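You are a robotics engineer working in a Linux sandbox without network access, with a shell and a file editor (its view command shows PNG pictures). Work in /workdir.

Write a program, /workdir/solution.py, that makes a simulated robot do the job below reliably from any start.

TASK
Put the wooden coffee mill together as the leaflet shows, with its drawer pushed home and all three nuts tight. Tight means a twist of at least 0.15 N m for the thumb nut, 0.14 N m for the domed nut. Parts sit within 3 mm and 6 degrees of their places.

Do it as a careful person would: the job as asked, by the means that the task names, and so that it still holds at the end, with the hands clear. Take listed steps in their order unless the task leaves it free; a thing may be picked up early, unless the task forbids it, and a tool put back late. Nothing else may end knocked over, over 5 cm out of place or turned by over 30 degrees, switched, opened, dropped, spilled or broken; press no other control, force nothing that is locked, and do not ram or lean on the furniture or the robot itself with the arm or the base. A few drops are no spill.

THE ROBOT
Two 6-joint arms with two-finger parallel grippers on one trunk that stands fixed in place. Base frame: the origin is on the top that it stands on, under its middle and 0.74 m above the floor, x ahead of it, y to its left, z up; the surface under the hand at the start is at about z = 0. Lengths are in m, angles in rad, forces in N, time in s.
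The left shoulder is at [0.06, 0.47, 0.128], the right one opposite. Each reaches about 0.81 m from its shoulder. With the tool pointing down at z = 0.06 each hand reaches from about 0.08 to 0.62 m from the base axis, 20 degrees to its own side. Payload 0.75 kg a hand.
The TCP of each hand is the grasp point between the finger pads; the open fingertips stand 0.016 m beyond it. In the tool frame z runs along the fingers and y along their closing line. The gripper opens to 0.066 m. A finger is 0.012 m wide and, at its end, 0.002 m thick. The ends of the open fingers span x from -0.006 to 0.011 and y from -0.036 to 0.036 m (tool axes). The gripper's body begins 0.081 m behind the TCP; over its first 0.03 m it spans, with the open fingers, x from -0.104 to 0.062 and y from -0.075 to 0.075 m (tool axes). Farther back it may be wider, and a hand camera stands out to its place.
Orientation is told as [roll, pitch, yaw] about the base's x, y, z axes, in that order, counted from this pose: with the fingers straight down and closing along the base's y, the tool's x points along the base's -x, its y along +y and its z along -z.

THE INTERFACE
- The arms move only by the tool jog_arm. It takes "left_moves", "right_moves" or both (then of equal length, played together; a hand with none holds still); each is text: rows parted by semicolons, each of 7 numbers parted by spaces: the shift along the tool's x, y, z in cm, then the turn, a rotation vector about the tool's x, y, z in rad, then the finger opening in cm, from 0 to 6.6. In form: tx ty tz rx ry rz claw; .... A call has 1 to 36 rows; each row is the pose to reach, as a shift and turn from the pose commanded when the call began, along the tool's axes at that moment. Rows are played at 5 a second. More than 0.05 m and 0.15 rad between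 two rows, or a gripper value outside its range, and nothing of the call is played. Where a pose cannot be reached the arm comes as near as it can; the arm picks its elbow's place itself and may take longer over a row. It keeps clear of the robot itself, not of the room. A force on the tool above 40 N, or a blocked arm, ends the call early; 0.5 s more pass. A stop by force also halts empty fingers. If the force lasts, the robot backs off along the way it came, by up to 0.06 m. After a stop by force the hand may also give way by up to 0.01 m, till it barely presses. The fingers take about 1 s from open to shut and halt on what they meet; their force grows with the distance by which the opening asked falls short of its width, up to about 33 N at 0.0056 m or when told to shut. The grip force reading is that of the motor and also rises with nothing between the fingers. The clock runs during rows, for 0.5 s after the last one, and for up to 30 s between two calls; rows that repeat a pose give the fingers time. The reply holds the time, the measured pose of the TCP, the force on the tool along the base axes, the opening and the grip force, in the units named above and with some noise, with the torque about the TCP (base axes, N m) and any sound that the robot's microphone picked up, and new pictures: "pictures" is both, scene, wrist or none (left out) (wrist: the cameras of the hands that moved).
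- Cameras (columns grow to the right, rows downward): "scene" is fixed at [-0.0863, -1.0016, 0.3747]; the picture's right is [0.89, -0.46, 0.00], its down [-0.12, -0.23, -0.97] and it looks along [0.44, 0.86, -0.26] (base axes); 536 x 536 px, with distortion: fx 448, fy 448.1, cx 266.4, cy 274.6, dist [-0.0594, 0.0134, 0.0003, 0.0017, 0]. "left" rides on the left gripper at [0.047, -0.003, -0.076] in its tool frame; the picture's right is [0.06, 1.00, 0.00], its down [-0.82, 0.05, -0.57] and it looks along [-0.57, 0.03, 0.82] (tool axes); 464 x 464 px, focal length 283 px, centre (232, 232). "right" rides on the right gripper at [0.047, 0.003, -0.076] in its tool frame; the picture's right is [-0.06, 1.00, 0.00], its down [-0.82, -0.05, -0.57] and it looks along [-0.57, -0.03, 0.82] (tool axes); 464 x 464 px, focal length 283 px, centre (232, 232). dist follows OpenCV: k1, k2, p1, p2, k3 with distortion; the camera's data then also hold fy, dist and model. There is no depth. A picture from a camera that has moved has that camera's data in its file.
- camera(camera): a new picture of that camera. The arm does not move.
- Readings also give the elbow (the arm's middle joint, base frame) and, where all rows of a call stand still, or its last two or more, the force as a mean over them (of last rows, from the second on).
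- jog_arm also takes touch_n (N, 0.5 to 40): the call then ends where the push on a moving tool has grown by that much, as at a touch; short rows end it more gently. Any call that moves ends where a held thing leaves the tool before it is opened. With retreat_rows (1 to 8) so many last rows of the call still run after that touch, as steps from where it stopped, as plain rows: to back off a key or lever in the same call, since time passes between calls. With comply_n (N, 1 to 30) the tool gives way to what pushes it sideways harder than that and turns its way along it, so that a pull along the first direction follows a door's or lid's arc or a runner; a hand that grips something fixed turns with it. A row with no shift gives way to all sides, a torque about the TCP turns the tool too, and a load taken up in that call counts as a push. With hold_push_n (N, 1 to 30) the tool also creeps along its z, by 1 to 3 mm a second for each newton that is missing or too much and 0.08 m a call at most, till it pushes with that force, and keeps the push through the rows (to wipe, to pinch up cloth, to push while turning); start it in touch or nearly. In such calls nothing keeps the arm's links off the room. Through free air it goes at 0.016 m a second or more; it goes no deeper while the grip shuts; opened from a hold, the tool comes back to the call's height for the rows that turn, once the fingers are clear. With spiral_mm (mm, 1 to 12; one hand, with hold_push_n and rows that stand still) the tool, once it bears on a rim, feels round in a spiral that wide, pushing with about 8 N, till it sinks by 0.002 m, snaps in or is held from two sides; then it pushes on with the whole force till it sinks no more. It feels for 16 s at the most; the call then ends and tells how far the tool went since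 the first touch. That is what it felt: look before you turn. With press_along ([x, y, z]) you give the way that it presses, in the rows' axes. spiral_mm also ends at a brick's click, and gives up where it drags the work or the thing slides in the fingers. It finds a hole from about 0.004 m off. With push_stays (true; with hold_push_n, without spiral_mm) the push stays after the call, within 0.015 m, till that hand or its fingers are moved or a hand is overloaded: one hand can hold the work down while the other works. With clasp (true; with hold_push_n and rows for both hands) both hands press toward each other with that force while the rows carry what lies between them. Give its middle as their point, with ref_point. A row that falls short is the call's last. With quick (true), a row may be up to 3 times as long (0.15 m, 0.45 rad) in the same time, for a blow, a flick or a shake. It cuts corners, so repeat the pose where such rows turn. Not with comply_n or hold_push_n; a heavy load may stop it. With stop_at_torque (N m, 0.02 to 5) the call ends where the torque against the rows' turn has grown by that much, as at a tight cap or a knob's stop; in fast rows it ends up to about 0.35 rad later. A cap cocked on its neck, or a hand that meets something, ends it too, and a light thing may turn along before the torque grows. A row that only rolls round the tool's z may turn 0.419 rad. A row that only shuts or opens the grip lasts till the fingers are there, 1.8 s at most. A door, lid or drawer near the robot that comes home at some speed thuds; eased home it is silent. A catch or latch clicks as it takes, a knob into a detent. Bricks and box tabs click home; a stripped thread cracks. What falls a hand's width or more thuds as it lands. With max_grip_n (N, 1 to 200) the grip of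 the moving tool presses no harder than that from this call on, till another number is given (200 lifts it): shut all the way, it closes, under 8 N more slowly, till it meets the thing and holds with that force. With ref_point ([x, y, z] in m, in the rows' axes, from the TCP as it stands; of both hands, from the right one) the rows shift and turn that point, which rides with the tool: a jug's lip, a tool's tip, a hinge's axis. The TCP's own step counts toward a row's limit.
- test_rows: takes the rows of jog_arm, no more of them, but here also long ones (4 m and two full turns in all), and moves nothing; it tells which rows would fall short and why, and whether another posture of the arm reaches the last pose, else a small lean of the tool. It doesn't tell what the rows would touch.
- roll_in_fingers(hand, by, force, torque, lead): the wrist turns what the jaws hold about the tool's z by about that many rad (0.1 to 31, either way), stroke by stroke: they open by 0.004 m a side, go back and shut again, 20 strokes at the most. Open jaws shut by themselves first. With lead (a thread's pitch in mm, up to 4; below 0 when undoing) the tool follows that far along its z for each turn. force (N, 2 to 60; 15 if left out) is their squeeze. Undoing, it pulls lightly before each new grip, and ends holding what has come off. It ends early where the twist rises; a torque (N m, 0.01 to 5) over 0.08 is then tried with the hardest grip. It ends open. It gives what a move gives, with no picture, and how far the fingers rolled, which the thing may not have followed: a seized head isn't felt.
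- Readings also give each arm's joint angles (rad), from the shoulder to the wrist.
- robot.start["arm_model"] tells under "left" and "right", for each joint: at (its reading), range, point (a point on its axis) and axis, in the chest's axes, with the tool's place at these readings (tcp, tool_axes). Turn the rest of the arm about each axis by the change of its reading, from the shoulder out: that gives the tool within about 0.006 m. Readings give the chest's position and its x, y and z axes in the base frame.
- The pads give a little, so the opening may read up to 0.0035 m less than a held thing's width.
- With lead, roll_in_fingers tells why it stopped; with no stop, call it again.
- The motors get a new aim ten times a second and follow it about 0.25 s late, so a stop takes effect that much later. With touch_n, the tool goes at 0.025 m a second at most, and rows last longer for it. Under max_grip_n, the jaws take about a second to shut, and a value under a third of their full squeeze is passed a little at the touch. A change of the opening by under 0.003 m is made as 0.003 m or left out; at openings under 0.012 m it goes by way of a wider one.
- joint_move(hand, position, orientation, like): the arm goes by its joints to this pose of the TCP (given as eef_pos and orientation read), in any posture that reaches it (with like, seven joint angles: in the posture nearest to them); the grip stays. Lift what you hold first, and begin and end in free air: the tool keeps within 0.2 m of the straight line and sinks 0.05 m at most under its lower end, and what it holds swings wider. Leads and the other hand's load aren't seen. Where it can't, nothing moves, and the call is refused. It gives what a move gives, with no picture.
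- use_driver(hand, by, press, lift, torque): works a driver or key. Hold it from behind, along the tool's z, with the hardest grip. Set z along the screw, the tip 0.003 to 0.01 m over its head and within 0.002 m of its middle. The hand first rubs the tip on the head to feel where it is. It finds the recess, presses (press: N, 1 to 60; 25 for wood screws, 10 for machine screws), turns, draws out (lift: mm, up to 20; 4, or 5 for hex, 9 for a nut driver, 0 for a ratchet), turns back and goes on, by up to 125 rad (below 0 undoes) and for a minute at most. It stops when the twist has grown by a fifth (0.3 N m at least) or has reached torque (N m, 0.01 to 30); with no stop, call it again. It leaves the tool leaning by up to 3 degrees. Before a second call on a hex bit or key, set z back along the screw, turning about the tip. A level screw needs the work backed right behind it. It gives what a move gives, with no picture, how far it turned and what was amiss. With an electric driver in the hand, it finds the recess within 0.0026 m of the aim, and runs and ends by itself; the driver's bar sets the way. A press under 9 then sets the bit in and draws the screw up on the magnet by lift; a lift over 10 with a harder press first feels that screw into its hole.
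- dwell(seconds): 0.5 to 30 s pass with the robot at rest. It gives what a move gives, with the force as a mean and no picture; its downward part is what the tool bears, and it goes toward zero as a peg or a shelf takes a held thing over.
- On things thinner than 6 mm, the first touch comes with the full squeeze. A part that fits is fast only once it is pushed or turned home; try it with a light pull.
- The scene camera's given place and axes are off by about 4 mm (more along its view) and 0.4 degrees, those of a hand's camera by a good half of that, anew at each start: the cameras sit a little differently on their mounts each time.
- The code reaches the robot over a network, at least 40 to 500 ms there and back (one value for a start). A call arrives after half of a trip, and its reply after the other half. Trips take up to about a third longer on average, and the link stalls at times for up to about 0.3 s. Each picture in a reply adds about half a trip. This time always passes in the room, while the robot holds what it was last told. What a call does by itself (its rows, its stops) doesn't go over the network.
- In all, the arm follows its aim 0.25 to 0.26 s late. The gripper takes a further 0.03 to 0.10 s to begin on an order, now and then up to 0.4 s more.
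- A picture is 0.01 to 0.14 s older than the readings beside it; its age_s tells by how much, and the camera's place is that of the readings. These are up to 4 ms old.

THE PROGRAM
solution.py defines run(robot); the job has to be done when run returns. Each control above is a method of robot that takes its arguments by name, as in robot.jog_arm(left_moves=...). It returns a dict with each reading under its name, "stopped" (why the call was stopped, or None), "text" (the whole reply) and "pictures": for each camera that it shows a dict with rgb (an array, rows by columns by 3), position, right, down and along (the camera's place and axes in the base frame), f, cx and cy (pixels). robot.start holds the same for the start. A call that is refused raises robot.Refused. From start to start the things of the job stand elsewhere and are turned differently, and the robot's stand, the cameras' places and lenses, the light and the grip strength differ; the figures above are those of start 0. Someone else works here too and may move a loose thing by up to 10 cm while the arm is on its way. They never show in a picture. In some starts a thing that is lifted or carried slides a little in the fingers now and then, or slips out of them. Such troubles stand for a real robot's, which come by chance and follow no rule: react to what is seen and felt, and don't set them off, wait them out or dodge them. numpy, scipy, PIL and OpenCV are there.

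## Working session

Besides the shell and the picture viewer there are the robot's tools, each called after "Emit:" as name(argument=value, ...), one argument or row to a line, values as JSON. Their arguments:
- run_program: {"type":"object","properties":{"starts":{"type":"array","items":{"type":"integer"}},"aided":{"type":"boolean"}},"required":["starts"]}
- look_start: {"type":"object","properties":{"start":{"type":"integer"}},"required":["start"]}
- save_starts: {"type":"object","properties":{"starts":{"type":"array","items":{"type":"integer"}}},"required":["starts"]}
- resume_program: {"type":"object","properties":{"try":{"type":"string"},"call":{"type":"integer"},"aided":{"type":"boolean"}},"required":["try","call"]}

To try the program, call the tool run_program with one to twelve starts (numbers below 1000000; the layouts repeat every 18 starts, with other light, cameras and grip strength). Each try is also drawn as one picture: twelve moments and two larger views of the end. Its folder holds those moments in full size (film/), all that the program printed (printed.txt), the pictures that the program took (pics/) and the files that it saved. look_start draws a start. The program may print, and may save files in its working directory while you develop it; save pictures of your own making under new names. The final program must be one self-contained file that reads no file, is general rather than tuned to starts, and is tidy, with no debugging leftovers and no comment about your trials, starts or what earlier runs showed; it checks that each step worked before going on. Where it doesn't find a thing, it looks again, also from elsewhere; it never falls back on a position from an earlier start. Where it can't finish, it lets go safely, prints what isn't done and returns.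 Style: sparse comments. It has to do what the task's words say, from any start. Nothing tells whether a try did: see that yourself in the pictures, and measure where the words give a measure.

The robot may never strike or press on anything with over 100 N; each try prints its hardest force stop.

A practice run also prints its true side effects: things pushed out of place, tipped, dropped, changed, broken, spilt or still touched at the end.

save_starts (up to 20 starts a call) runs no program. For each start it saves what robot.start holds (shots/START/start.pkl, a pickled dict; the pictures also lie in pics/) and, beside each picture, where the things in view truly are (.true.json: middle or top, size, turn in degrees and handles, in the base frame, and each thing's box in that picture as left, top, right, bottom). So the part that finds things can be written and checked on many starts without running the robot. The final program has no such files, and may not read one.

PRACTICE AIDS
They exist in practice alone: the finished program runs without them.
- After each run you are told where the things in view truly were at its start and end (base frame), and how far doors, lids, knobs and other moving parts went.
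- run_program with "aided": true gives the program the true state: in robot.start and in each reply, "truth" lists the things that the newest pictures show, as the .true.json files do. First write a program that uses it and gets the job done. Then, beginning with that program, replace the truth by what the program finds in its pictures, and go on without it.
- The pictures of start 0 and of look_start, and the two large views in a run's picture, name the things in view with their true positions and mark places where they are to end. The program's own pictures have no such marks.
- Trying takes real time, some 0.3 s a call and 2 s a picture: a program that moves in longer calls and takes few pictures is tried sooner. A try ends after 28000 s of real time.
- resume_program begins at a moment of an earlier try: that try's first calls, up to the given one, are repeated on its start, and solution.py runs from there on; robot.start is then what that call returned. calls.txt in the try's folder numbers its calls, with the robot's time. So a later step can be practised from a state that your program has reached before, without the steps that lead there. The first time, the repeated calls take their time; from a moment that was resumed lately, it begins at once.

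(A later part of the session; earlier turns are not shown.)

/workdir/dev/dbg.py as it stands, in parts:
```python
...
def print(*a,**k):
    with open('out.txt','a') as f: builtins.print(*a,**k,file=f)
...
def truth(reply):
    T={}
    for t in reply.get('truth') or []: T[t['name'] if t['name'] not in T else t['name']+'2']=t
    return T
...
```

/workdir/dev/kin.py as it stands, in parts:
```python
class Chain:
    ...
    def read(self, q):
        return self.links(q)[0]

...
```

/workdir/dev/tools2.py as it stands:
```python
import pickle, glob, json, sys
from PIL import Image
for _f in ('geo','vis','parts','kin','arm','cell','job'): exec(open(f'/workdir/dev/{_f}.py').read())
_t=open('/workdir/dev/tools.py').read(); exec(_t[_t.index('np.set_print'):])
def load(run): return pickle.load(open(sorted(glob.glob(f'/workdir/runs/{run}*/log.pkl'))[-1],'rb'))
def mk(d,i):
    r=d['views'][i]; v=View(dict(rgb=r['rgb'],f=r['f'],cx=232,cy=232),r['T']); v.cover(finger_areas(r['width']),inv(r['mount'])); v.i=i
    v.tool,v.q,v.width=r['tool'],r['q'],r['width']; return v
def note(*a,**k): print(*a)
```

Emit:
run_program(
  starts=[23,29],
  aided=true,
)

```text
start 23: the program ran to its end; ended at 1299 s after 570 calls; force stops 0; side effects: none; picture: runs/031_start23/film.png
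truly, at the start (base frame, m): mill box middle [0.259, -0.094, 0.077], turned -92.0 degrees; grounds drawer middle [0.28, 0.267, 0.031], turned -90.0 degrees; burr ring middle [0.396, 0.282, 0.027], turned -90.0 degrees; burr shaft middle [0.381, 0.182, 0.075], turned -90.0 degrees; brass hopper middle [0.251, 0.132, 0.027], turned -90.0 degrees; shaft bridge middle [0.413, -0.354, 0.026], turned -98.0 degrees; notched collar middle [0.282, -0.427, 0.015], turned -98.0 degrees; mill crank middle [0.336, -0.337, 0.04], turned -98.0 degrees; domed nut middle [0.229, -0.37, 0.02], turned -98.0 degrees; thumb nut middle [0.255, -0.252, 0.016], turned -98.0 degrees; thumb nut middle [0.247, -0.312, 0.016], turned -98.0 degrees; mill fittings board middle [0.324, -0.342, 0.011], turned -98.0 degrees; box mill leaflet middle [0.598, -0.437, 0.133], turned -91.0 degrees; mill parts board middle [0.321, 0.202, 0.012], turned -90.0 degrees
truly, at the end (base frame, m): mill box middle [0.269, -0.099, 0.077], turned -92.0 degrees; grounds drawer middle [0.249, -0.097, 0.031], turned -92.0 degrees; burr ring middle [0.271, -0.099, 0.092], turned -136.0 degrees; burr shaft middle [0.27, -0.099, 0.117], turned -101.0 degrees; brass hopper middle [0.272, -0.099, 0.116], turned -105.0 degrees; shaft bridge middle [0.271, -0.098, 0.138], turned -92.0 degrees; notched collar middle [0.27, -0.099, 0.154], turned -20.0 degrees; mill crank middle [0.269, -0.143, 0.178], turned -92.0 degrees; domed nut middle [0.27, -0.099, 0.178], turned 176.0 degrees; thumb nut middle [0.272, -0.049, 0.147], turned -57.0 degrees; thumb nut middle [0.269, -0.149, 0.147], turned -74.0 degrees; mill fittings board middle [0.324, -0.342, 0.011], turned -98.0 degrees; mill parts board middle [0.32, 0.203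, 0.012], turned -90.0 degrees; box mill leaflet middle [0.598, -0.437, 0.133], turned -91.0 degrees

start 29: the program ran to its end; ended at 1357 s after 571 calls; force stops 0; side effects: none; picture: runs/031_start29/film.png
truly, at the start (base frame, m): mill box middle [0.271, -0.033, 0.077], turned -71.0 degrees; grounds drawer middle [0.276, 0.304, 0.031], turned -90.0 degrees; burr ring middle [0.392, 0.319, 0.027], turned -90.0 degrees; burr shaft middle [0.376, 0.219, 0.075], turned -90.0 degrees; brass hopper middle [0.246, 0.169, 0.027], turned -90.0 degrees; shaft bridge middle [0.418, -0.334, 0.026], turned -86.0 degrees; notched collar middle [0.305, -0.433, 0.015], turned -86.0 degrees; mill crank middle [0.34, -0.334, 0.04], turned -86.0 degrees; domed nut middle [0.241, -0.387, 0.02], turned -86.0 degrees; thumb nut middle [0.243, -0.267, 0.016], turned -86.0 degrees; thumb nut middle [0.247, -0.327, 0.016], turned -86.0 degrees; mill fittings board middle [0.328, -0.341, 0.011], turned -86.0 degrees; mill parts board middle [0.316, 0.239, 0.012], turned -90.0 degrees; box mill leaflet middle [0.623, -0.385, 0.133], turned -85.0 degrees
truly, at the end (base frame, m): mill box middle [0.274, -0.04, 0.077], turned -76.0 degrees; grounds drawer middle [0.254, -0.044, 0.031], turned -76.0 degrees; burr ring middle [0.275, -0.039, 0.092], turned -137.0 degrees; burr shaft middle [0.274, -0.04, 0.117], turned -175.0 degrees; brass hopper middle [0.275, -0.039, 0.116], turned -134.0 degrees; shaft bridge middle [0.275, -0.039, 0.138], turned -76.0 degrees; notched collar middle [0.275, -0.04, 0.154], turned -1.0 degrees; mill crank middle [0.285, -0.082, 0.178], turned -76.0 degrees; domed nut middle [0.275, -0.04, 0.178], turned 171.0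 degrees; thumb nut middle [0.287, -0.088, 0.147], turned -45.0 degrees; thumb nut middle [0.262, 0.009, 0.147], turned -45.0 degrees; mill fittings board middle [0.328, -0.341, 0.011], turned -86.0 degrees; mill parts board middle [0.316, 0.24, 0.012], turned -90.0 degrees; box mill leaflet middle [0.623, -0.385, 0.133], turned -85.0 degrees
```

```bash
cd /workdir; ./o 031
```

```text
## /workdir/runs/031_start23/out.txt
[26] cal right 10 views, misfit 1.3
[34] survey bridge 0.80 0.80 0.60 0.44 0.41
[34] survey thumb nut 0.74 0.71 0.60 0.56 0.47
[34] survey thumb nut 0.74 0.71 0.60 0.56 0.47
[34] survey collar 0.77 0.65 0.64 0.39 0.37
[34] survey crank 0.71 0.54 0.50 0.47 0.37
[34] survey domed nut 0.71 0.59 0.57 0.46 0.43
[56] cal left 8 views, misfit 1.4
[64] survey drawer 0.66 0.43 0.43 0.40 0.38
[64] survey burr ring 0.73 0.31 0.28 0.28 0.27
[64] survey burr shaft 0.69 0.60 0.57 0.25 0.23
[64] survey hopper 0.68 0.28 0.28 0.25 0.23
[65] drawer grasp [-0.034 -0.0188 0.0374] 12.032113697747281
[78] closed [-0.3 -0.1 -0.6] width 0.0031 33.2
[80] load 0.60/0.60 406 [ 0.3 0.2 -0.2 -5.2 -20.9 -0.2]
[84] load 0.58/0.58 404 [ 0.4 0.2 -0.2 -4.8 -21.8 0.5]
 TRUTH mill box [0.259, -0.094] -92/0; grounds drawer [ 0 -121 32] 0/1
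[90] in [ 1.3 -4.7 -0.3] [ 3.8 -0.1 0.2 0.9 -1.9 23. ]
[94] load 0.58/0.59 409 [ -0.2 0.1 -0.5 -3.7 -42.3 1.3]
 TRUTH mill box [0.263, -0.094] -91/0; grounds drawer [ 2 -121 32] 0/1
[101] in [ 0.9 -4.5 -0.4] [ 3.8 -0.1 -0. -0.1 0.7 28.4]
[105] load 0.61/0.62 414 [ -0.7 -0. -0.7 0.2 -59.5 0.2]
 TRUTH mill box [0.267, -0.094] -89/0; grounds drawer [ 0 -121 32] 0/1
[109] in [ 0.7 0.1 -0.8] [-0. 0.1 -0.1 -0.1 0.3 0.7]
[114] drawer out 43.5 0.72 202
 TRUTH mill box [0.267, -0.094] -90/0; grounds drawer [ 0 -63 31] 0/0
[120] drawer out 0.4 0.56 174
 TRUTH mill box [0.27, -0.094] -90/0; grounds drawer [ -1 -20 31] 0/0
[120] plan burr ring cost 0.79 yaw [-30. -75.] lean 20.0
[129] closed [-0.2 0.3 0.1] width 0.0391 32.5
[131] load 0.69/0.69 405 [-0.7 -0. -0. 0. -7.6 -0. ]
[133] load 0.55/0.55 401 [ -0.8 -0.3 0. 14. -12.7 0. ]
[135] load 0.58/0.59 405 [ -1.2 0. 0.4 2.1 -27. -0. ]
[145] sunk to -0.7 [ 0.9 -1.3 -14.6 -4.8 -4.8]
[149] seated burr ring 0.72 398 [ 0.6 0.2 0. 12.8 2.7 0. ]
 TRUTH mill box [0.27, -0.094] -90/0; burr ring [ 0 1 92] -45/0
[149] plan burr shaft cost 0.68 yaw [-60. -60.] lean 30.0
[159] closed [0.1 0.8 0.2] width 0.01 33.1
[161] load 0.67/0.69 260 [-2. 0.4 0.4 9.4 -9.7 25.3]
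[163] load 0.69/0.70 262 [ -2. 0.4 0.3 -13.6 -8.7 -15.2]
[165] load 0.62/0.63 262 [-2. 0.3 0.3 -7.7 -8.8 -5.6]
[181] sunk to -1.1 [ 1.4 -2.4 -21.8 -13.5 -0.6]
[185] seated burr shaft 0.69 210 [ 0.5 0.2 -0.4 3.8 0.9 -37.9]
 TRUTH mill box [0.27, -0.094] -90/0; burr shaft [ 0 1 117] 0/0
[185] plan hopper cost 1.05 yaw [-63. -78.] lean 32.0
[195] closed [ 0.2 0.5 -0. ] width 0.0019 33.1
[197] load 0.68/0.68 614 [ -0.8 0.4 -1.2 -26.6 6.2 -0. ]
[199] load 0.67/0.68 615 [ -0.7 0.4 -1.2 -26.6 5.7 -0. ]
[201] load 0.64/0.65 616 [ -0.7 0.5 -1.2 -26.9 6.4 -0. ]
[210] sunk to -0.4 [ 1.5 -2.2 -22.3 -10.3 4.7]
[214] seated hopper 0.72 713 [ 1.9 -0.8 0.2 -2.1 -1.3 -0. ]
 TRUTH mill box [0.27, -0.094] -90/0; brass hopper [ 1 2 116] -14/0
[215] plan bridge cost 0.39 yaw [82. 90.] lean 0.0
[225] closed [0.3 0.1 0.1] width 0.0211 33.1
[227] load 0.91/0.91 276 [-0. 0.1 0.3 -2.1 -3.8 -0.4]
[229] load 0.88/0.88 276 [-0. 0. 0.3 4. -4.1 -0.1]
[231] load 0.89/0.90 273 [ 0. 0. 0.2 3.6 -2.2 -0.4]
[247] sunk to -0.3 [-0.2 0.1 11.4 -5.4 2.2]
[251] seated bridge 0.86 266 [ 0.1 0. -0.5 10.1 3.1 -1.7]
 TRUTH mill box [0.27, -0.094] -90/0; shaft bridge [ 1 1 138] 0/0
[251] plan thumb nut cost 0.09 yaw [45. 75.] lean 0.0
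[261] closed [-0.6 0. 0.1] width 0.0206 33.1
[263] load 0.78/0.79 121 [ -0.2 -0.1 -0.1 4.1 -10.9 0. ]
[265] load 0.86/0.87 122 [ -0.1 -0.1 -0.4 4.1 -11.1 -0. ]
[267] load 0.85/0.86 122 [ -0.1 -0. -0.4 4. -10.6 0. ]
[273] sunk to 5.5 [-0.4 0.2 15.5 -2.9 -0.4]
 [309] jog_arm NOTE stopped in row 7 (right hand): the torque grew by the amount asked
[310] run down, left -0.1
 TRUTH mill box [0.269, -0.096] -91/0; mill crank [240 71 40] -7/0; thumb nut [156 -11 16] -7/0; thumb nut2 [ 50 1 147] 22/0
 [317] jog_arm NOTE stopped in row 6 (right hand): the torque grew by the amount asked
[317] tighten 0.22 True 0.0206 -0.25 q6 0.27
[321] seated thumb nut 0.82 155 [-0.2 0. 0.1 -5.8 3. -0. ]
 TRUTH mill box [0.269, -0.096] -91/0; thumb nut [156 -11 16] -7/0; thumb nut2 [ 50 1 147] 18/0
[321] plan thumb nut cost 0.10 yaw [45. 89.] lean 0.0
[331] closed [-0.6 -0.6 1.3] width 0.0206 33.2
[333] load 0.79/0.79 121 [ -0.3 -0. -0.3 3.3 -12.7 0. ]
[335] load 0.77/0.79 121 [ -0.2 -0. -0.4 1.1 -10.9 -0. ]
[337] load 0.80/0.80 121 [ -0.3 -0. -0.3 4.2 -10.8 0. ]
[343] sunk to 5.3 [ 0.6 0.5 14.9 -3.6 1.4]
 [380] jog_arm NOTE stopped in row 4 (right hand): the torque grew by the amount asked
[381] run down, left 0.0
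 TRUTH mill box [0.27, -0.097] -92/0; mill crank [238 74 40] -6/0; thumb nut [-49 0 147] 41/0; thumb nut2 [ 50 1 147] 18/0
 [389] jog_arm NOTE stopped in row 3 (right hand): the torque grew by the amount asked
[389] tighten 0.22 True 0.0206 -0.09 q6 0.12
[393] seated thumb nut 0.85 157 [-0.2 -0.2 0.4 -1.9 3.4 -0. ]
 TRUTH mill box [0.27, -0.098] -92/0; thumb nut [-50 0 147] 35/0; thumb nut2 [ 50 1 147] 18/0
[395] key -1 0.82 43
 TRUTH burr shaft [ 0 1 117] 0/0
[395] plan collar cost 0.07 yaw [-22. 73.] lean 0.0
[405] closed [ 0.1 -0.8 -0.2] width 0.0333 32.7
[407] load 0.79/0.80 201 [-0.4 0. -0.6 -2. -5.1 3.3]
[409] load 0.83/0.83 200 [-0.2 0. -0.7 -0.5 1.1 4.3]
[411] load 0.83/0.83 198 [-0.3 0.1 -0.6 -4. 1. 4.4]
[423] sunk to -1.6 [ 0.6 1.6 18.8 -5.5 3.6]
[427] seated collar 0.84 208 [ -0.1 0.6 -1.7 -1.7 -5.8 -13. ]
 TRUTH mill box [0.27, -0.098] -92/0; notched collar [ 0 0 154] 89/0
[429] key -8 0.72 26
 TRUTH burr shaft [ -1 1 117] -1/0
[429] plan crank cost 0.63 yaw [82. 80.] lean 0.0
[440] closed [-1.3 -1.9 0.1] width 0.0206 33.1
[442] load 0.87/0.87 237 [ -0.7 -0.1 0.5 2.6 -44. -15.2]
[444] load 0.85/0.85 238 [ -0.4 -0.1 0.1 1.9 -33.7 -16.7]
[446] load 0.81/0.81 241 [ 0. 0. -0.2 -2.2 -13.6 -17. ]
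[457] sunk to -1.2 [-0.3 1.2 22. -7.8 -0.1]
[461] seated crank 0.67 220 [ -0.2 0.9 5.8 171.4 -57. 50.3]
[461] NOT SEATED
 TRUTH mill box [0.27, -0.098] -92/0; mill crank [ 45 -3 176] -4/11
[463] bar 1.3 0 [ 0.6 1.1 -1.4 2.5 -1. 5.4]
[463] plan domed nut cost 0.00 yaw [30. 58.] lean 0.0
[473] closed [-0.3 0.4 0.1] width 0.0206 33.3
[475] load 0.83/0.84 128 [-0.1 -0. -0.7 4.2 -4.9 0. ]
[477] load 0.79/0.79 123 [-0.2 0.1 0.3 -4.7 1.3 0. ]
[479] load 0.81/0.80 126 [-0.1 -0. -0.1 -0.1 -5.1 -0. ]
[487] sunk to 4.6 [ 0.6 0.7 24.3 -8.1 4. ]
 [527] jog_arm NOTE stopped in row 18 (right hand): the torque grew by the amount asked
[528] run down, left -13.7
 TRUTH mill box [0.269, -0.099] -92/0; mill crank [-35 -27 177] 219/1; domed nut [ -2 1 179] 154/1
[535] tighten 0.22 False 0.0207 0.27 q6 0.38
[542] tighten 0.2 False 0.0206 0.27 q6 0.40
 [549] jog_arm NOTE stopped in row 3 (right hand): the torque grew by the amount asked
[549] tighten 0.18 True 0.0206 -0.03 q6 0.09
[553] seated domed nut 0.81 188 [ -0.4 1.3 0.3 -11.5 -1.8 -0.1]
 TRUTH mill box [0.269, -0.099] -92/0; domed nut [ -2 1 179] 122/1
[557] crank at -146 0.74 176
 TRUTH mill crank [-37 -23 178] 214/1
[569] crank at 0 0.76 225
 TRUTH mill crank [ 44 2 178] 0/0
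 TRUTH mill box [0.269, -0.099] -92/0; grounds drawer [ -1 -20 31] 0/0; burr ring [ 0 2 92] -44/0; burr shaft [ 0 1 117] -9/0; brass hopper [ 0 3 116] -13/0; shaft bridge [ -1 2 138] 0/0; notched collar [ 0 1 154] 72/0; mill crank [ 44 2 178] 0/0; domed nut [ 0 1 178] 268/0; thumb nut [-50 1 147] 35/0; thumb nut2 [ 50 2 147] 18/0; mill fittings board [241 63 11] -6/0; mill parts board [-304 40 12] 2/0; box mill leaflet [326 341 133] 1/0
## /workdir/runs/031_start29/out.txt
[26] cal right 10 views, misfit 1.8
[34] survey bridge 0.80 0.80 0.38 0.37 0.37
[34] survey thumb nut 0.72 0.71 0.62 0.56 0.49
[34] survey thumb nut 0.72 0.71 0.62 0.56 0.49
[34] survey collar 0.76 0.65 0.63 0.40 0.40
[34] survey crank 0.72 0.72 0.52 0.50 0.39
[34] survey domed nut 0.69 0.57 0.56 0.45 0.45
[56] cal left 8 views, misfit 1.8
[64] survey drawer 0.70 0.47 0.46 0.43 0.38
[64] survey burr ring 0.78 0.31 0.31 0.29 0.29
[64] survey burr shaft 0.75 0.64 0.62 0.31 0.30
[64] survey hopper 0.73 0.29 0.28 0.28 0.28
[65] drawer grasp [-0.034 -0.0188 0.0374] 12.032113697747281
[80] closed [-0.4 -0.1 -0.2] width 0.0031 27.7
[82] load 0.64/0.65 397 [ 0.3 0.2 -1. -8.9 -18.8 -6.7]
[86] load 0.64/0.65 392 [ 0.1 -0. -0.4 -0.8 -19.3 -6.4]
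 TRUTH mill box [0.271, -0.033] -71/0; grounds drawer [ 2 -121 31] 0/0
[90] in [ 0.4 -0.3 -0.7] [ 0.1 -0. 0. -0. -1.7 0.8]
[95] drawer out 42.6 0.75 187
 TRUTH mill box [0.271, -0.033] -71/0; grounds drawer [ 2 -62 31] 0/0
[101] drawer out 0.0 0.59 167
 TRUTH mill box [0.273, -0.033] -71/0; grounds drawer [ -2 -21 31] 0/0
[101] plan burr ring cost 0.35 yaw [-30. -71.] lean 10.0
[110] closed [-1.8 1.2 0.3] width 0.0391 27.7
[112] load 0.78/0.78 374 [ 0.4 0.1 0.2 -1.3 -2.7 0. ]
[114] load 0.67/0.67 375 [0.7 0.1 0.1 2.6 2.6 0. ]
[116] load 0.71/0.71 375 [ 0.4 0.2 0.1 -3.4 -6. 0. ]
[127] sunk to -0.4 [ 1. -0.7 -14.1 -2.6 -4.6]
[131] seated burr ring 0.77 371 [ 0.8 -0.3 -0.1 6.7 0.8 0. ]
 TRUTH mill box [0.273, -0.033] -71/0; burr ring [ 1 2 92] -61/0
[131] plan burr shaft cost 0.37 yaw [ -0. -71.] lean 20.0
[141] closed [-1. 1.3 -1. ] width 0.0101 27.8
[143] load 0.69/0.72 233 [ -1.5 -0.9 0.4 20.2 -14.9 34.2]
[145] load 0.72/0.76 211 [ -1.5 -0.8 0.9 0.4 -10.8 -24.5] [ -1.4 -0.7 1.4 0.3 -2.2 -22.6]
[147] load 0.65/0.72 213 [ -1.3 -0.6 0.7 0.4 -9.9 -16.3] [ -1.3 -0.6 1.7 -3.9 2.7 -29.5]
[163] sunk to -1.7 [ 1.2 -3.7 -26.4 -12.1 0.2]
[167] seated burr shaft 0.72 169 [ 0.4 0.3 0.6 -5. -5.9 47.4]
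 TRUTH mill box [0.273, -0.033] -71/0; burr shaft [ 0 1 117] -87/0
[167] plan hopper cost 0.51 yaw [ -61. -102.] lean 15.0
[176] closed [ 0.8 0.8 -0.6] width 0.0026 28.1
[178] load 0.48/0.80 580 [ 2.2 -0.1 -0.3 24.4 25.9 0. ] [ 3.3 -0.9 -1.2 6.7 -18.1 -0. ]
[180] load 0.75/0.75 550 [ -1.2 0.2 -0.4 -16.7 -50. 0.3]
[182] load 0.50/0.73 554 [ -1.2 0.4 -0.3 -2.3 -85.9 0.3] [ -1.4 0.6 -0. -21.8 -48.7 1.4]
[190] sunk to -1.1 [ 1.2 -0.4 -18.5 -8.4 4. ]
[194] seated hopper 0.75 593 [ 1.2 -0.4 -0.3 -2.9 -3.8 -0. ]
 TRUTH mill box [0.273, -0.033] -71/0; brass hopper [ 1 2 116] -58/0
[195] plan bridge cost 0.55 yaw [ 95. 109.] lean 0.0
[204] closed [-0.5 0.5 0.3] width 0.0211 28.0
[206] load 0.92/0.92 267 [-0.1 0.1 0.1 -4.6 -9. -0.6]
[208] load 0.89/0.89 267 [-0. 0.1 -0.1 -0.4 -6.8 -0.9]
[210] load 0.89/0.90 268 [-0. 0. -0.2 -1.4 -5.1 -1. ]
[226] sunk to -0.3 [-0.4 -0. 8.8 -8.9 2. ]
[230] seated bridge 0.85 248 [ 0.1 -0.4 0.2 -0.1 0.1 -0.3]
 TRUTH mill box [0.273, -0.033] -71/0; shaft bridge [ 0 1 138] 0/0
[230] plan thumb nut cost 0.22 yaw [45. 93.] lean 0.0
[240] closed [-0.3 0. -0.4] width 0.0206 28.2
[242] load 0.75/0.77 120 [ -0.2 -0. 0.1 1.4 -13.5 0. ]
[244] load 0.84/0.85 121 [-0.1 0. -0.1 1.1 -8.5 0. ]
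[246] load 0.84/0.85 120 [ -0.1 0. -0.1 2.4 -10. 0. ]
[254] sunk to 5.9 [ -0.8 0. 4.1 -10.6 5.8]
 [290] jog_arm NOTE stopped in row 12 (right hand): the torque grew by the amount asked
[291] run down, left -0.7
 TRUTH mill box [0.275, -0.035] -74/0; mill crank [305 -20 40] -12/0; thumb nut [ 50 1 147] 39/0; thumb nut2 [ 273 -107 16] -12/0
 [300] jog_arm NOTE stopped in row 7 (right hand): the torque grew by the amount asked
[300] tighten 0.22 True 0.0206 -0.14 q6 0.27
[304] seated thumb nut 0.84 153 [-0.2 -0.1 -0.1 -5.4 6.5 -0. ]
 TRUTH mill box [0.275, -0.036] -74/0; thumb nut [ 50 0 147] 31/0; thumb nut2 [ 272 -107 16] -12/0
[304] plan thumb nut cost 0.70 yaw [ 45. 105.] lean 0.0
[313] closed [-1. -0.7 -0.2] width 0.0206 28.4
[315] load 0.79/0.79 120 [ -0.1 -0. 0.2 3.4 -12.5 -0. ]
[317] load 0.85/0.85 120 [ 0. 0. -0. 1.6 -9.8 -0. ]
[319] load 0.80/0.82 119 [-0.1 0. 0.3 4.3 -9.1 -0. ]
[327] sunk to 6.0 [ -0.9 0.3 16.7 -10.7 7.4]
 [362] jog_arm NOTE stopped in row 6 (right hand): the torque grew by the amount asked
[363] run down, left -0.3
 TRUTH mill box [0.272, -0.037] -74/0; mill crank [304 -16 40] -12/0; thumb nut [ 49 1 147] 31/0; thumb nut2 [-51 1 147] 36/0
[371] tighten 0.22 False 0.0206 0.23 q6 0.38
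[378] tighten 0.2 False 0.0206 0.22 q6 0.39
 [385] jog_arm NOTE stopped in row 3 (right hand): the torque grew by the amount asked
[385] tighten 0.18 True 0.0204 -0.19 q6 0.07
[389] seated thumb nut 0.87 153 [-0.1 -0.2 0.3 -2.5 3.3 -0. ]
 TRUTH mill box [0.274, -0.038] -76/0; thumb nut [ 51 1 147] 31/0; thumb nut2 [-50 1 147] 31/0
[391] key -1 0.74 44
 TRUTH burr shaft [ 0 2 117] -87/0
[391] plan collar cost 0.07 yaw [-26. 73.] lean 0.0
[401] closed [-0.8 0.3 -0.1] width 0.0336 28.3
[403] load 0.76/0.77 191 [ 0.2 -0. -0.2 -2.9 -2.8 0.7]
[405] load 0.78/0.78 192 [ 0.4 -0. -0.5 0.9 6.5 1.6]
[407] load 0.85/0.87 192 [ 0.4 -0. -0.3 -1.1 6.6 1.3]
[420] sunk to -1.4 [ 0. 0.6 17.8 -14.4 6. ]
[424] seated collar 0.83 199 [ 0.1 0.6 -1.5 1.8 0.5 7.5]
 TRUTH mill box [0.274, -0.038] -76/0; notched collar [ 0 1 154] 90/0
[426] key -1 0.79 27
 TRUTH burr shaft [ 0 2 117] -89/0
[426] plan crank cost 0.86 yaw [ 95. 103.] lean 0.0
[437] closed [-0.6 -0.4 0.7] width 0.0206 27.9
[439] load 0.86/0.87 230 [ -1. -0. 0.4 -1.2 -42.7 -7.6]
[441] load 0.84/0.85 232 [ -0.5 0.1 -0.2 -7.4 -29.4 -9.2]
[443] load 0.82/0.82 233 [ -0.2 0. -0.5 -6. -11. -5.2]
[452] sunk to -0.7 [-0.8 0.1 19.3 -8.1 5.1]
[456] seated crank 0.86 255 [ -0.4 -0. 7.1 206.5 52.8 5.1]
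[456] NOT SEATED
 TRUTH mill box [0.274, -0.038] -76/0; mill crank [ 47 1 176] 0/12
[458] bar 1.3 0 [-1.6 0.9 0.6 5.3 -1.7 1.3]
[458] plan domed nut cost 0.00 yaw [30. 58.] lean 0.0
[468] closed [-0.8 -0.6 -0.3] width 0.0209 27.9
[470] load 0.82/0.82 133 [ 0.3 -0. 0.1 4.6 -3.7 0. ]
[472] load 0.78/0.79 129 [ 0.5 0.1 -0.1 -0.9 8.8 -0. ]
[474] load 0.79/0.79 130 [ 0.3 -0.1 0.1 5.1 -1.9 -0. ]
[480] sunk to 5.0 [ -0.1 0.4 26.4 -11.4 0.8]
 [521] jog_arm NOTE stopped in row 20 (right hand): the torque grew by the amount asked
[522] run down, left -13.8
 TRUTH mill box [0.274, -0.039] -76/0; mill crank [-40 -17 177] 203/1; domed nut [ -1 0 179] 137/1
[531] tighten 0.22 False 0.0206 0.2 q6 0.38
[541] tighten 0.2 False 0.0206 0.16 q6 0.39
 [548] jog_arm NOTE stopped in row 6 (right hand): the torque grew by the amount asked
[548] tighten 0.18 True 0.0209 0.01 q6 0.22
[552] seated domed nut 0.81 185 [ -0.5 0.7 0.7 -10.1 -5. -0.1]
 TRUTH mill box [0.274, -0.04] -76/0; domed nut [ -2 0 178] 91/1
[556] crank at -156 0.72 182
 TRUTH mill crank [-41 -17 178] 203/1
[570] crank at 0 0.84 184
 TRUTH mill crank [ 43 1 178] 0/0
 TRUTH mill box [0.274, -0.04] -76/0; grounds drawer [ -1 -20 31] 0/0; burr ring [-1 1 92] -61/0; burr shaft [ 0 0 117] -99/0; brass hopper [ -1 1 116] -58/0; shaft bridge [ -1 1 138] 0/0; notched collar [ 0 1 154] 75/0; mill crank [ 43 1 178] 0/0; domed nut [ 0 1 178] 247/0; thumb nut [ 50 1 147] 31/0; thumb nut2 [-50 0 147] 31/0; mill fittings board [305 -20 11] -10/0; mill parts board [-262 108 12] -14/0; box mill leaflet [419 255 133] -9/0
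```

View /workdir/runs/031_start29/film.png

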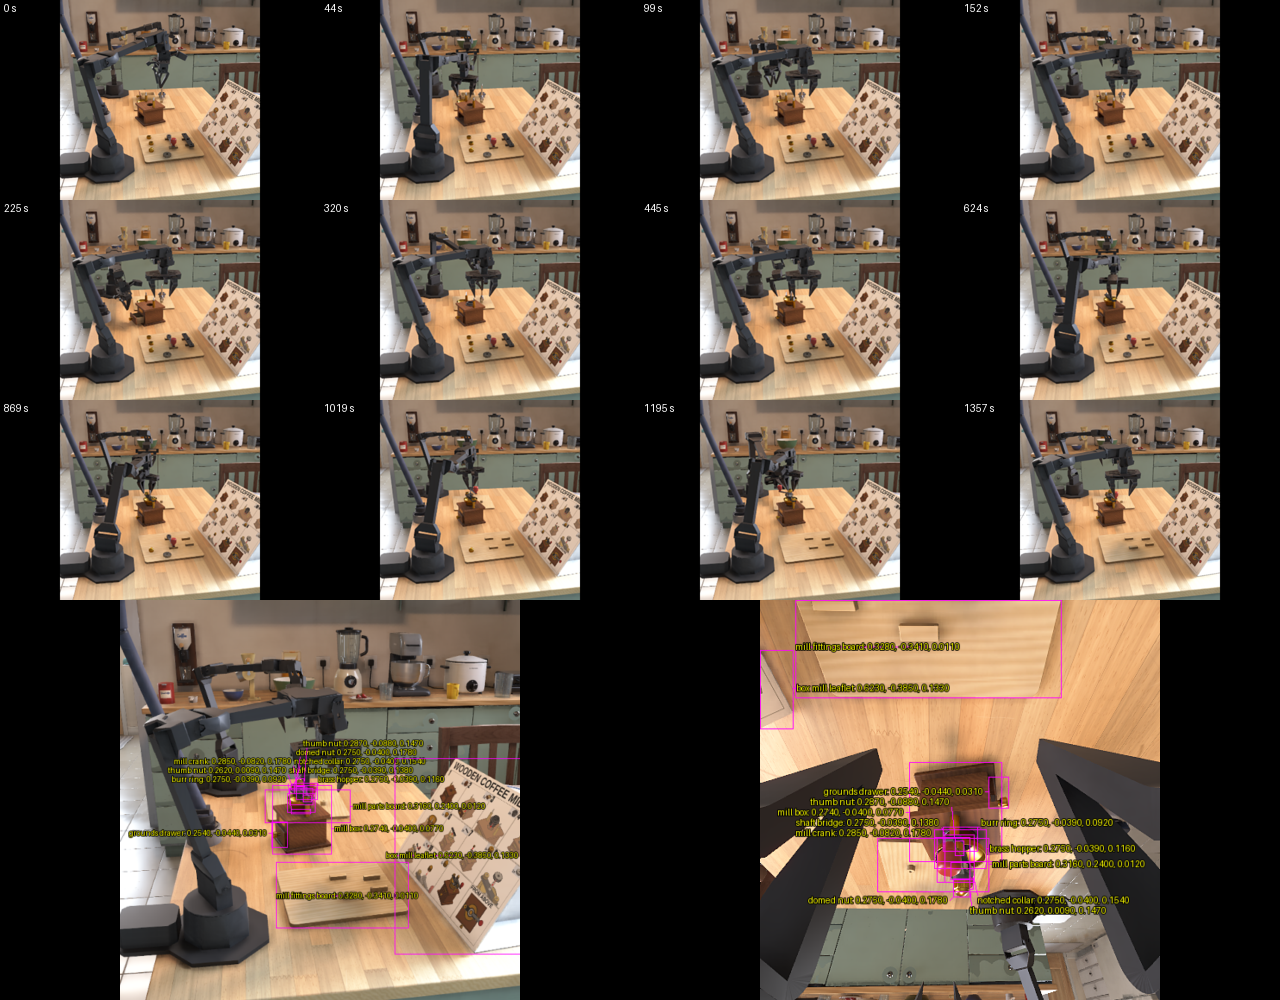

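```bash
cd /workdir; export OMP_NUM_THREADS=1; cat > dev/k6.py <<'E'
exec(open('/workdir/dev/tools2.py').read())
d=load(sys.argv[1]); a,b=int(sys.argv[2]),int(sys.argv[3])
for n in range(a,b):
    k,kw,r=d['log'][n-1]
    if k=='camera': continue
    t=truth(r) if r.get('truth') else {}
    rows=kw.get('right_moves','').split(';')
    print(n,len(rows),rows[-1].split()[-2:],kw.get('stop_at_torque',''),'STOP' if r['stopped'] else '','q6 %.2f'%r['right_joint angles'][6],'w',r['right_grip_width'],'tz',r['right_torque'][2],'fz',r['right_ft_force'][2],'z',r['right_eef_pos'][2],[(t[x]['yaw']) for x in (sys.argv[4],'mill crank','mill box') if x in t],r['left_ft_force'])
E
python3 dev/k6.py 031_start29 484 551 'domed nut' | awk '$2!=10'; tail -5 runs/031_start29/printed.txt
```

```text
484 2 ['-0.0027', '4.0000']   q6 2.85 w 0.0396 tz -0.04 fz 4.3 z 0.1912 [145.0, 170.0, -76.0] [-0.2, 1.0, 0.7]
485 16 ['-5.6947', '4.0000']   q6 -2.85 w 0.0396 tz 0.01 fz 3.0 z 0.1919 [145.0, 170.0, -76.0] [-0.4, 0.1, 0.2]
489 2 ['0.0076', '4.0000']   q6 -2.84 w 0.0396 tz 0.0 fz 1.2 z 0.1835 [145.0, 170.0, -76.0] [-0.2, 0.4, 0.9]
490 2 ['0.0000', '0.0000']   q6 -2.84 w 0.0204 tz -0.01 fz -0.1 z 0.1837 [145.0, 170.0, -76.0] [-1.0, 1.0, 1.1]
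491 24 ['5.6926', '0.0000'] 0.1  q6 2.85 w 0.0206 tz 0.07 fz -0.5 z 0.1841 [-179.0, 127.0, -76.0] [-0.4, 0.7, 0.2]
492 2 ['0.0000', '3.1000']   q6 2.85 w 0.0307 tz 0.01 fz 1.0 z 0.1842 [-177.0, 126.0, -76.0] [-0.6, 0.2, 0.9]
493 16 ['-5.6959', '3.1000']   q6 -2.84 w 0.0307 tz -0.03 fz -2.1 z 0.185 [-177.0, 126.0, -76.0] [-0.1, 0.5, 0.7]
494 2 ['0.0000', '0.0000']   q6 -2.84 w 0.0206 tz -0.01 fz 5.8 z 0.1858 [-177.0, 126.0, -76.0] [0.2, 0.6, 0.7]
495 24 ['5.6915', '0.0000'] 0.1  q6 2.84 w 0.0206 tz 0.05 fz -0.9 z 0.1851 [-143.0, 126.0, -76.0] [-0.3, 0.7, -0.3]
496 2 ['0.0000', '3.1000']   q6 2.84 w 0.0307 tz -0.02 fz 4.6 z 0.185 [-143.0, 126.0, -76.0] [0.4, 0.7, 0.7]
497 16 ['-5.6923', '3.1000']   q6 -2.84 w 0.0307 tz -0.04 fz 2.2 z 0.1875 [-142.0, 126.0, -76.0] [0.5, 1.2, 0.0]
498 2 ['0.0000', '0.0000']   q6 -2.84 w 0.0206 tz 0.03 fz 1.2 z 0.1875 [-142.0, 126.0, -76.0] [-0.5, -0.2, 0.4]
499 24 ['5.6916', '0.0000'] 0.1  q6 2.84 w 0.0206 tz 0.02 fz 0.4 z 0.1873 [-107.0, 126.0, -76.0] [-0.3, 0.1, 0.0]
500 2 ['0.0000', '3.1000']   q6 2.84 w 0.0307 tz 0.04 fz 1.1 z 0.1872 [-105.0, 126.0, -76.0] [0.2, 0.6, 0.5]
501 16 ['-5.6933', '3.1000']   q6 -2.85 w 0.0307 tz 0.0 fz 1.3 z 0.1872 [-105.0, 126.0, -76.0] [0.7, 1.0, 0.5]
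502 2 ['0.0000', '0.0000']   q6 -2.85 w 0.0209 tz -0.04 fz 0.4 z 0.1872 [-105.0, 126.0, -76.0] [-0.6, 0.7, -0.3]
503 24 ['5.6963', '0.0000'] 0.1  q6 2.84 w 0.0209 tz 0.05 fz 1.9 z 0.187 [-71.0, 126.0, -76.0] [0.4, 0.9, 0.6]
504 2 ['0.0000', '3.1000']   q6 2.85 w 0.031 tz 0.02 fz -2.1 z 0.187 [-70.0, 126.0, -76.0] [0.1, -0.3, 0.0]
505 16 ['-5.6945', '3.1000']   q6 -2.85 w 0.031 tz 0.01 fz -0.7 z 0.187 [-69.0, 126.0, -76.0] [0.9, 0.4, -0.2]
506 2 ['0.0000', '0.0000']   q6 -2.85 w 0.0209 tz 0.02 fz -0.7 z 0.1871 [-69.0, 126.0, -76.0] [0.5, 0.4, -0.3]
507 9 ['1.8337', '0.0000'] 0.1  q6 -1.02 w 0.0209 tz 0.02 fz 0.8 z 0.1869 [-174.0, 127.0, -76.0] [-0.5, 0.3, -0.1]
508 26 ['1.9323', '0.0000'] 0.1  q6 0.92 w 0.0209 tz 0.08 fz -1.8 z 0.187 [75.0, 126.0, -76.0] [0.3, 0.7, 0.2]
509 26 ['1.9323', '0.0000'] 0.1  q6 2.85 w 0.0209 tz 0.07 fz 0.2 z 0.1865 [-36.0, 127.0, -76.0] [0.9, 0.1, -1.2]
510 2 ['0.0000', '3.1000']   q6 2.85 w 0.0307 tz 0.01 fz -4.0 z 0.1872 [-35.0, 127.0, -76.0] [0.3, 0.7, 0.2]
511 16 ['-5.7016', '3.1000']   q6 -2.85 w 0.0307 tz -0.02 fz -3.2 z 0.1888 [-35.0, 127.0, -76.0] [-1.0, 0.4, 0.3]
512 2 ['0.0000', '0.0000']   q6 -2.85 w 0.0204 tz -0.01 fz 4.3 z 0.1889 [-35.0, 127.0, -76.0] [0.1, -0.2, 1.0]
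513 25 ['1.8987', '0.0000'] 0.1  q6 -0.96 w 0.0204 tz 0.04 fz -1.0 z 0.1887 [-143.0, 127.0, -76.0] [0.7, 0.1, 0.7]
514 25 ['1.8987', '0.0000'] 0.1  q6 0.94 w 0.0204 tz 0.05 fz 3.6 z 0.1886 [108.0, 127.0, -76.0] [0.1, -0.3, 0.6]
515 25 ['1.8987', '0.0000'] 0.1  q6 2.84 w 0.0204 tz 0.06 fz 1.0 z 0.1885 [0.0, 127.0, -76.0] [1.1, -0.1, 0.6]
516 2 ['0.0000', '3.1000']   q6 2.84 w 0.0314 tz 0.02 fz -0.4 z 0.1885 [0.0, 127.0, -76.0] [0.0, 0.1, -0.4]
517 16 ['-5.6949', '3.1000']   q6 -2.84 w 0.0314 tz -0.05 fz 2.2 z 0.1883 [0.0, 127.0, -76.0] [-0.5, 0.6, -0.3]
518 2 ['0.0000', '0.0000']   q6 -2.85 w 0.0204 tz -0.01 fz 4.6 z 0.1882 [0.0, 127.0, -76.0] [-1.0, -0.3, 0.6]
519 25 ['1.8983', '0.0000'] 0.1  q6 -0.95 w 0.0204 tz 0.0 fz -0.6 z 0.1888 [-108.0, 127.0, -76.0] [0.3, -0.6, -0.1]
520 25 ['1.8983', '0.0000'] 0.1  q6 0.94 w 0.0204 tz 0.06 fz 0.5 z 0.1878 [143.0, 127.0, -76.0] [-0.5, 0.3, 0.6]
521 25 ['1.8983', '0.0000'] 0.1 STOP q6 2.46 w 0.0206 tz -0.03 fz 9.7 z 0.1877 [61.0, 127.0, -76.0] [-1.3, -0.2, 0.8]
522 2 ['0.0000', '3.1000']   q6 2.45 w 0.0307 tz -0.01 fz -4.9 z 0.1877 [61.0, 127.0, -76.0] [-0.5, -0.2, 0.5]
523 15 ['-5.3053', '4.0000']   q6 -2.85 w 0.0396 tz 0.0 fz -4.7 z 0.1875 [61.0, 127.0, -76.0] [-0.3, 0.0, 0.3]
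526 11 ['0.0022', '4.0000']   q6 -2.85 w 0.0396 tz -0.04 fz 4.2 z 0.1877 [61.0, 127.0, -76.0] [-0.6, -0.1, -0.5]
528 11 ['0.0034', '4.0000']   q6 -2.85 w 0.0396 tz -0.02 fz 4.8 z 0.1855 [61.0, 127.0, -76.0] [-0.5, -0.1, 0.1]
529 2 ['0.0067', '4.0000']   q6 -2.85 w 0.0396 tz 0.0 fz -4.3 z 0.1852 [61.0, 127.0, -76.0] [-0.3, -0.4, -1.2]
530 2 ['0.0000', '0.0000']   q6 -2.85 w 0.0206 tz -0.01 fz 0.6 z 0.1854 [61.0, 127.0, -76.0] [-0.6, -0.5, 0.6]
531 8 ['0.4000', '0.0000'] 0.22  q6 -2.47 w 0.0206 tz 0.2 fz 1.0 z 0.1853 [42.0, 125.0, -76.0] [1.0, 0.1, 0.0]
532 2 ['0.0000', '3.1000']   q6 -2.45 w 0.0307 tz 0.05 fz -4.7 z 0.186 [42.0, 126.0, -76.0] [0.2, 0.3, -0.3]
533 2 ['-0.3969', '4.0000']   q6 -2.85 w 0.0396 tz -0.02 fz -1.4 z 0.186 [43.0, 126.0, -76.0] [-0.6, 0.3, 0.5]
538 11 ['0.0014', '4.0000']   q6 -2.85 w 0.0396 tz -0.03 fz 3.3 z 0.1876 [43.0, 126.0, -76.0] [-0.2, 0.4, -0.3]
539 2 ['0.0064', '4.0000']   q6 -2.85 w 0.0396 tz 0.0 fz 1.1 z 0.1873 [43.0, 126.0, -76.0] [-0.3, 0.1, 0.0]
540 2 ['0.0000', '0.0000']   q6 -2.85 w 0.0206 tz -0.01 fz 2.2 z 0.1873 [43.0, 127.0, -76.0] [-0.4, -0.3, 0.3]
541 8 ['0.4000', '0.0000'] 0.2  q6 -2.46 w 0.0206 tz 0.16 fz -4.5 z 0.1881 [22.0, 125.0, -76.0] [0.3, 0.6, 0.5]
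542 2 ['0.0000', '3.1000']   q6 -2.45 w 0.0307 tz -0.02 fz -1.1 z 0.1886 [22.0, 126.0, -76.0] [-0.3, -0.8, 0.9]
543 3 ['-0.4033', '4.0000']   q6 -2.85 w 0.0396 tz -0.07 fz 3.5 z 0.187 [23.0, 126.0, -76.0] [0.4, 0.9, -0.1]
546 2 ['0.0061', '4.0000']   q6 -2.85 w 0.0396 tz 0.01 fz -0.6 z 0.1862 [23.0, 126.0, -76.0] [-0.6, 0.3, 0.3]
547 2 ['0.0000', '0.0000']   q6 -2.85 w 0.0209 tz 0.03 fz 0.6 z 0.1863 [23.0, 126.0, -76.0] [-0.2, 1.3, 0.1]
548 8 ['0.4000', '0.0000'] 0.18 STOP q6 -2.63 w 0.0209 tz 0.01 fz 7.4 z 0.1865 [15.0, 127.0, -76.0] [-1.7, -0.1, 1.0]
549 2 ['0.0000', '3.1000']   q6 -2.63 w 0.031 tz -0.04 fz -1.6 z 0.1865 [15.0, 127.0, -76.0] [-1.1, 0.2, -0.2]
550 6 ['-0.0074', '3.1000']   q6 -2.64 w 0.031 tz -0.02 fz -5.2 z 0.2079 [15.0, 127.0, -76.0] [-1.0, 0.6, 0.8]
```

```bash
cd /workdir; ls; ls dev; wc -l dev/{geo,vis,parts,kin,arm,cell,job,dbg,m5}.py; cat b o s
```

```text
b
dev
o
pics
runs
s
shots
solution.py
start0
v
arm.py
arm0.py
arm_v1.py
arm_v2.py
base0.py
boxfit.pkl
cell.py
check.py
dbg.py
e1.py
e2.py
e3.py
e4.py
ed.py
f1.py
g0.py
g1.py
g2.py
g3.py
g4.py
g5.py
g6.py
geo.py
h1.py
h2.py
h3.py
h4.py
h5.py
h6.py
job.py
job_v1.py
k1.py
k2.py
k3.py
k4.py
k5.py
k6.py
kin.py
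lay.py
m1.py
m2.py
m3.py
m4.py
m5.py
mont.py
p1.py
p2.py
parts.py
parts0.py
t1.py
t10.py
t11.py
t2.py
t3.py
t4.py
t5.py
t6.py
t7.py
t8.py
t9.py
tools.py
tools2.py
u1.py
u2.py
u3.py
vis.py
   73 dev/geo.py
  285 dev/vis.py
  222 dev/parts.py
   58 dev/kin.py
  248 dev/arm.py
  298 dev/cell.py
  501 dev/job.py
   70 dev/dbg.py
    8 dev/m5.py
 1763 total
#!/bin/bash
# b MAIN [RUN STATE]
cd /workdir; for f in geo vis parts kin arm cell job dbg $1; do cat dev/$f.py; done > solution.py
if [ -n "$2" ]; then python3 - "$2" "$3" <<'P'
import pickle,glob,sys,base64,zlib
f=sorted(glob.glob(f'/workdir/runs/{sys.argv[1]}*/log.pkl'))[-1]; s=pickle.load(open(f,'rb'))['states'][sys.argv[2]]
open('/workdir/solution.py','a').write('RESUME=%r\n'%base64.b64encode(zlib.compress(s)).decode()); print(f,'call',pickle.loads(s)['call'])
P
fi
python3 dev/check.py
#!/bin/bash
for f in /workdir/runs/$1*/out.txt; do echo "## $f"; sed 's/ *<[0-9]* v[0-9]*>//; s/  */ /g' $f | grep -v '^\[[0-9]*\] \(box 0\.[6-9]\|refind.* 0\.[5-9][0-9] \|fingers\)\|== STATE\|^ File\|^ [~^ ]*$' ; done
#!/usr/bin/env python3
# s RUN [scale] items: N = shown overlay (cropped), fN = shown overlay (full), vN = plain view
exec(open('/workdir/dev/tools2.py').read())
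d=load(sys.argv[1]); ims=[]; scale=1; cols=4; gain=1
labels=[]
for a in sys.argv[2:]:
    if a[0]=='x': scale=int(a[1:]); continue
    if a[0]=='c': cols=int(a[1:]); continue
    if a[0]=='g': gain=float(a[1:]); continue
    labels.append(a)
    if a[0]=='v':
        a=a[1:].split(':'); im=np.clip(d['views'][int(a[0])]['rgb'][::-1,::-1]*float(gain),0,255).astype(np.uint8)
        if len(a)>1: x0,y0,x1,y1=map(int,a[1].split(',')); im=im[y0:y1,x0:x1]
        ims.append(cv2.resize(im,None,fx=scale,fy=scale,interpolation=cv2.INTER_CUBIC)); continue
    i,items,T,tag=d['shown'][int(a.lstrip('f'))]; v=mk(d,i); v.T=T
    ims.append(draw(v,[(globals()[n].shape,X) for n,X in items],scale,None if a[0]=='f' else 'auto',gain=gain,pad=15))
sheet(ims,cols=cols,labels=labels)
```

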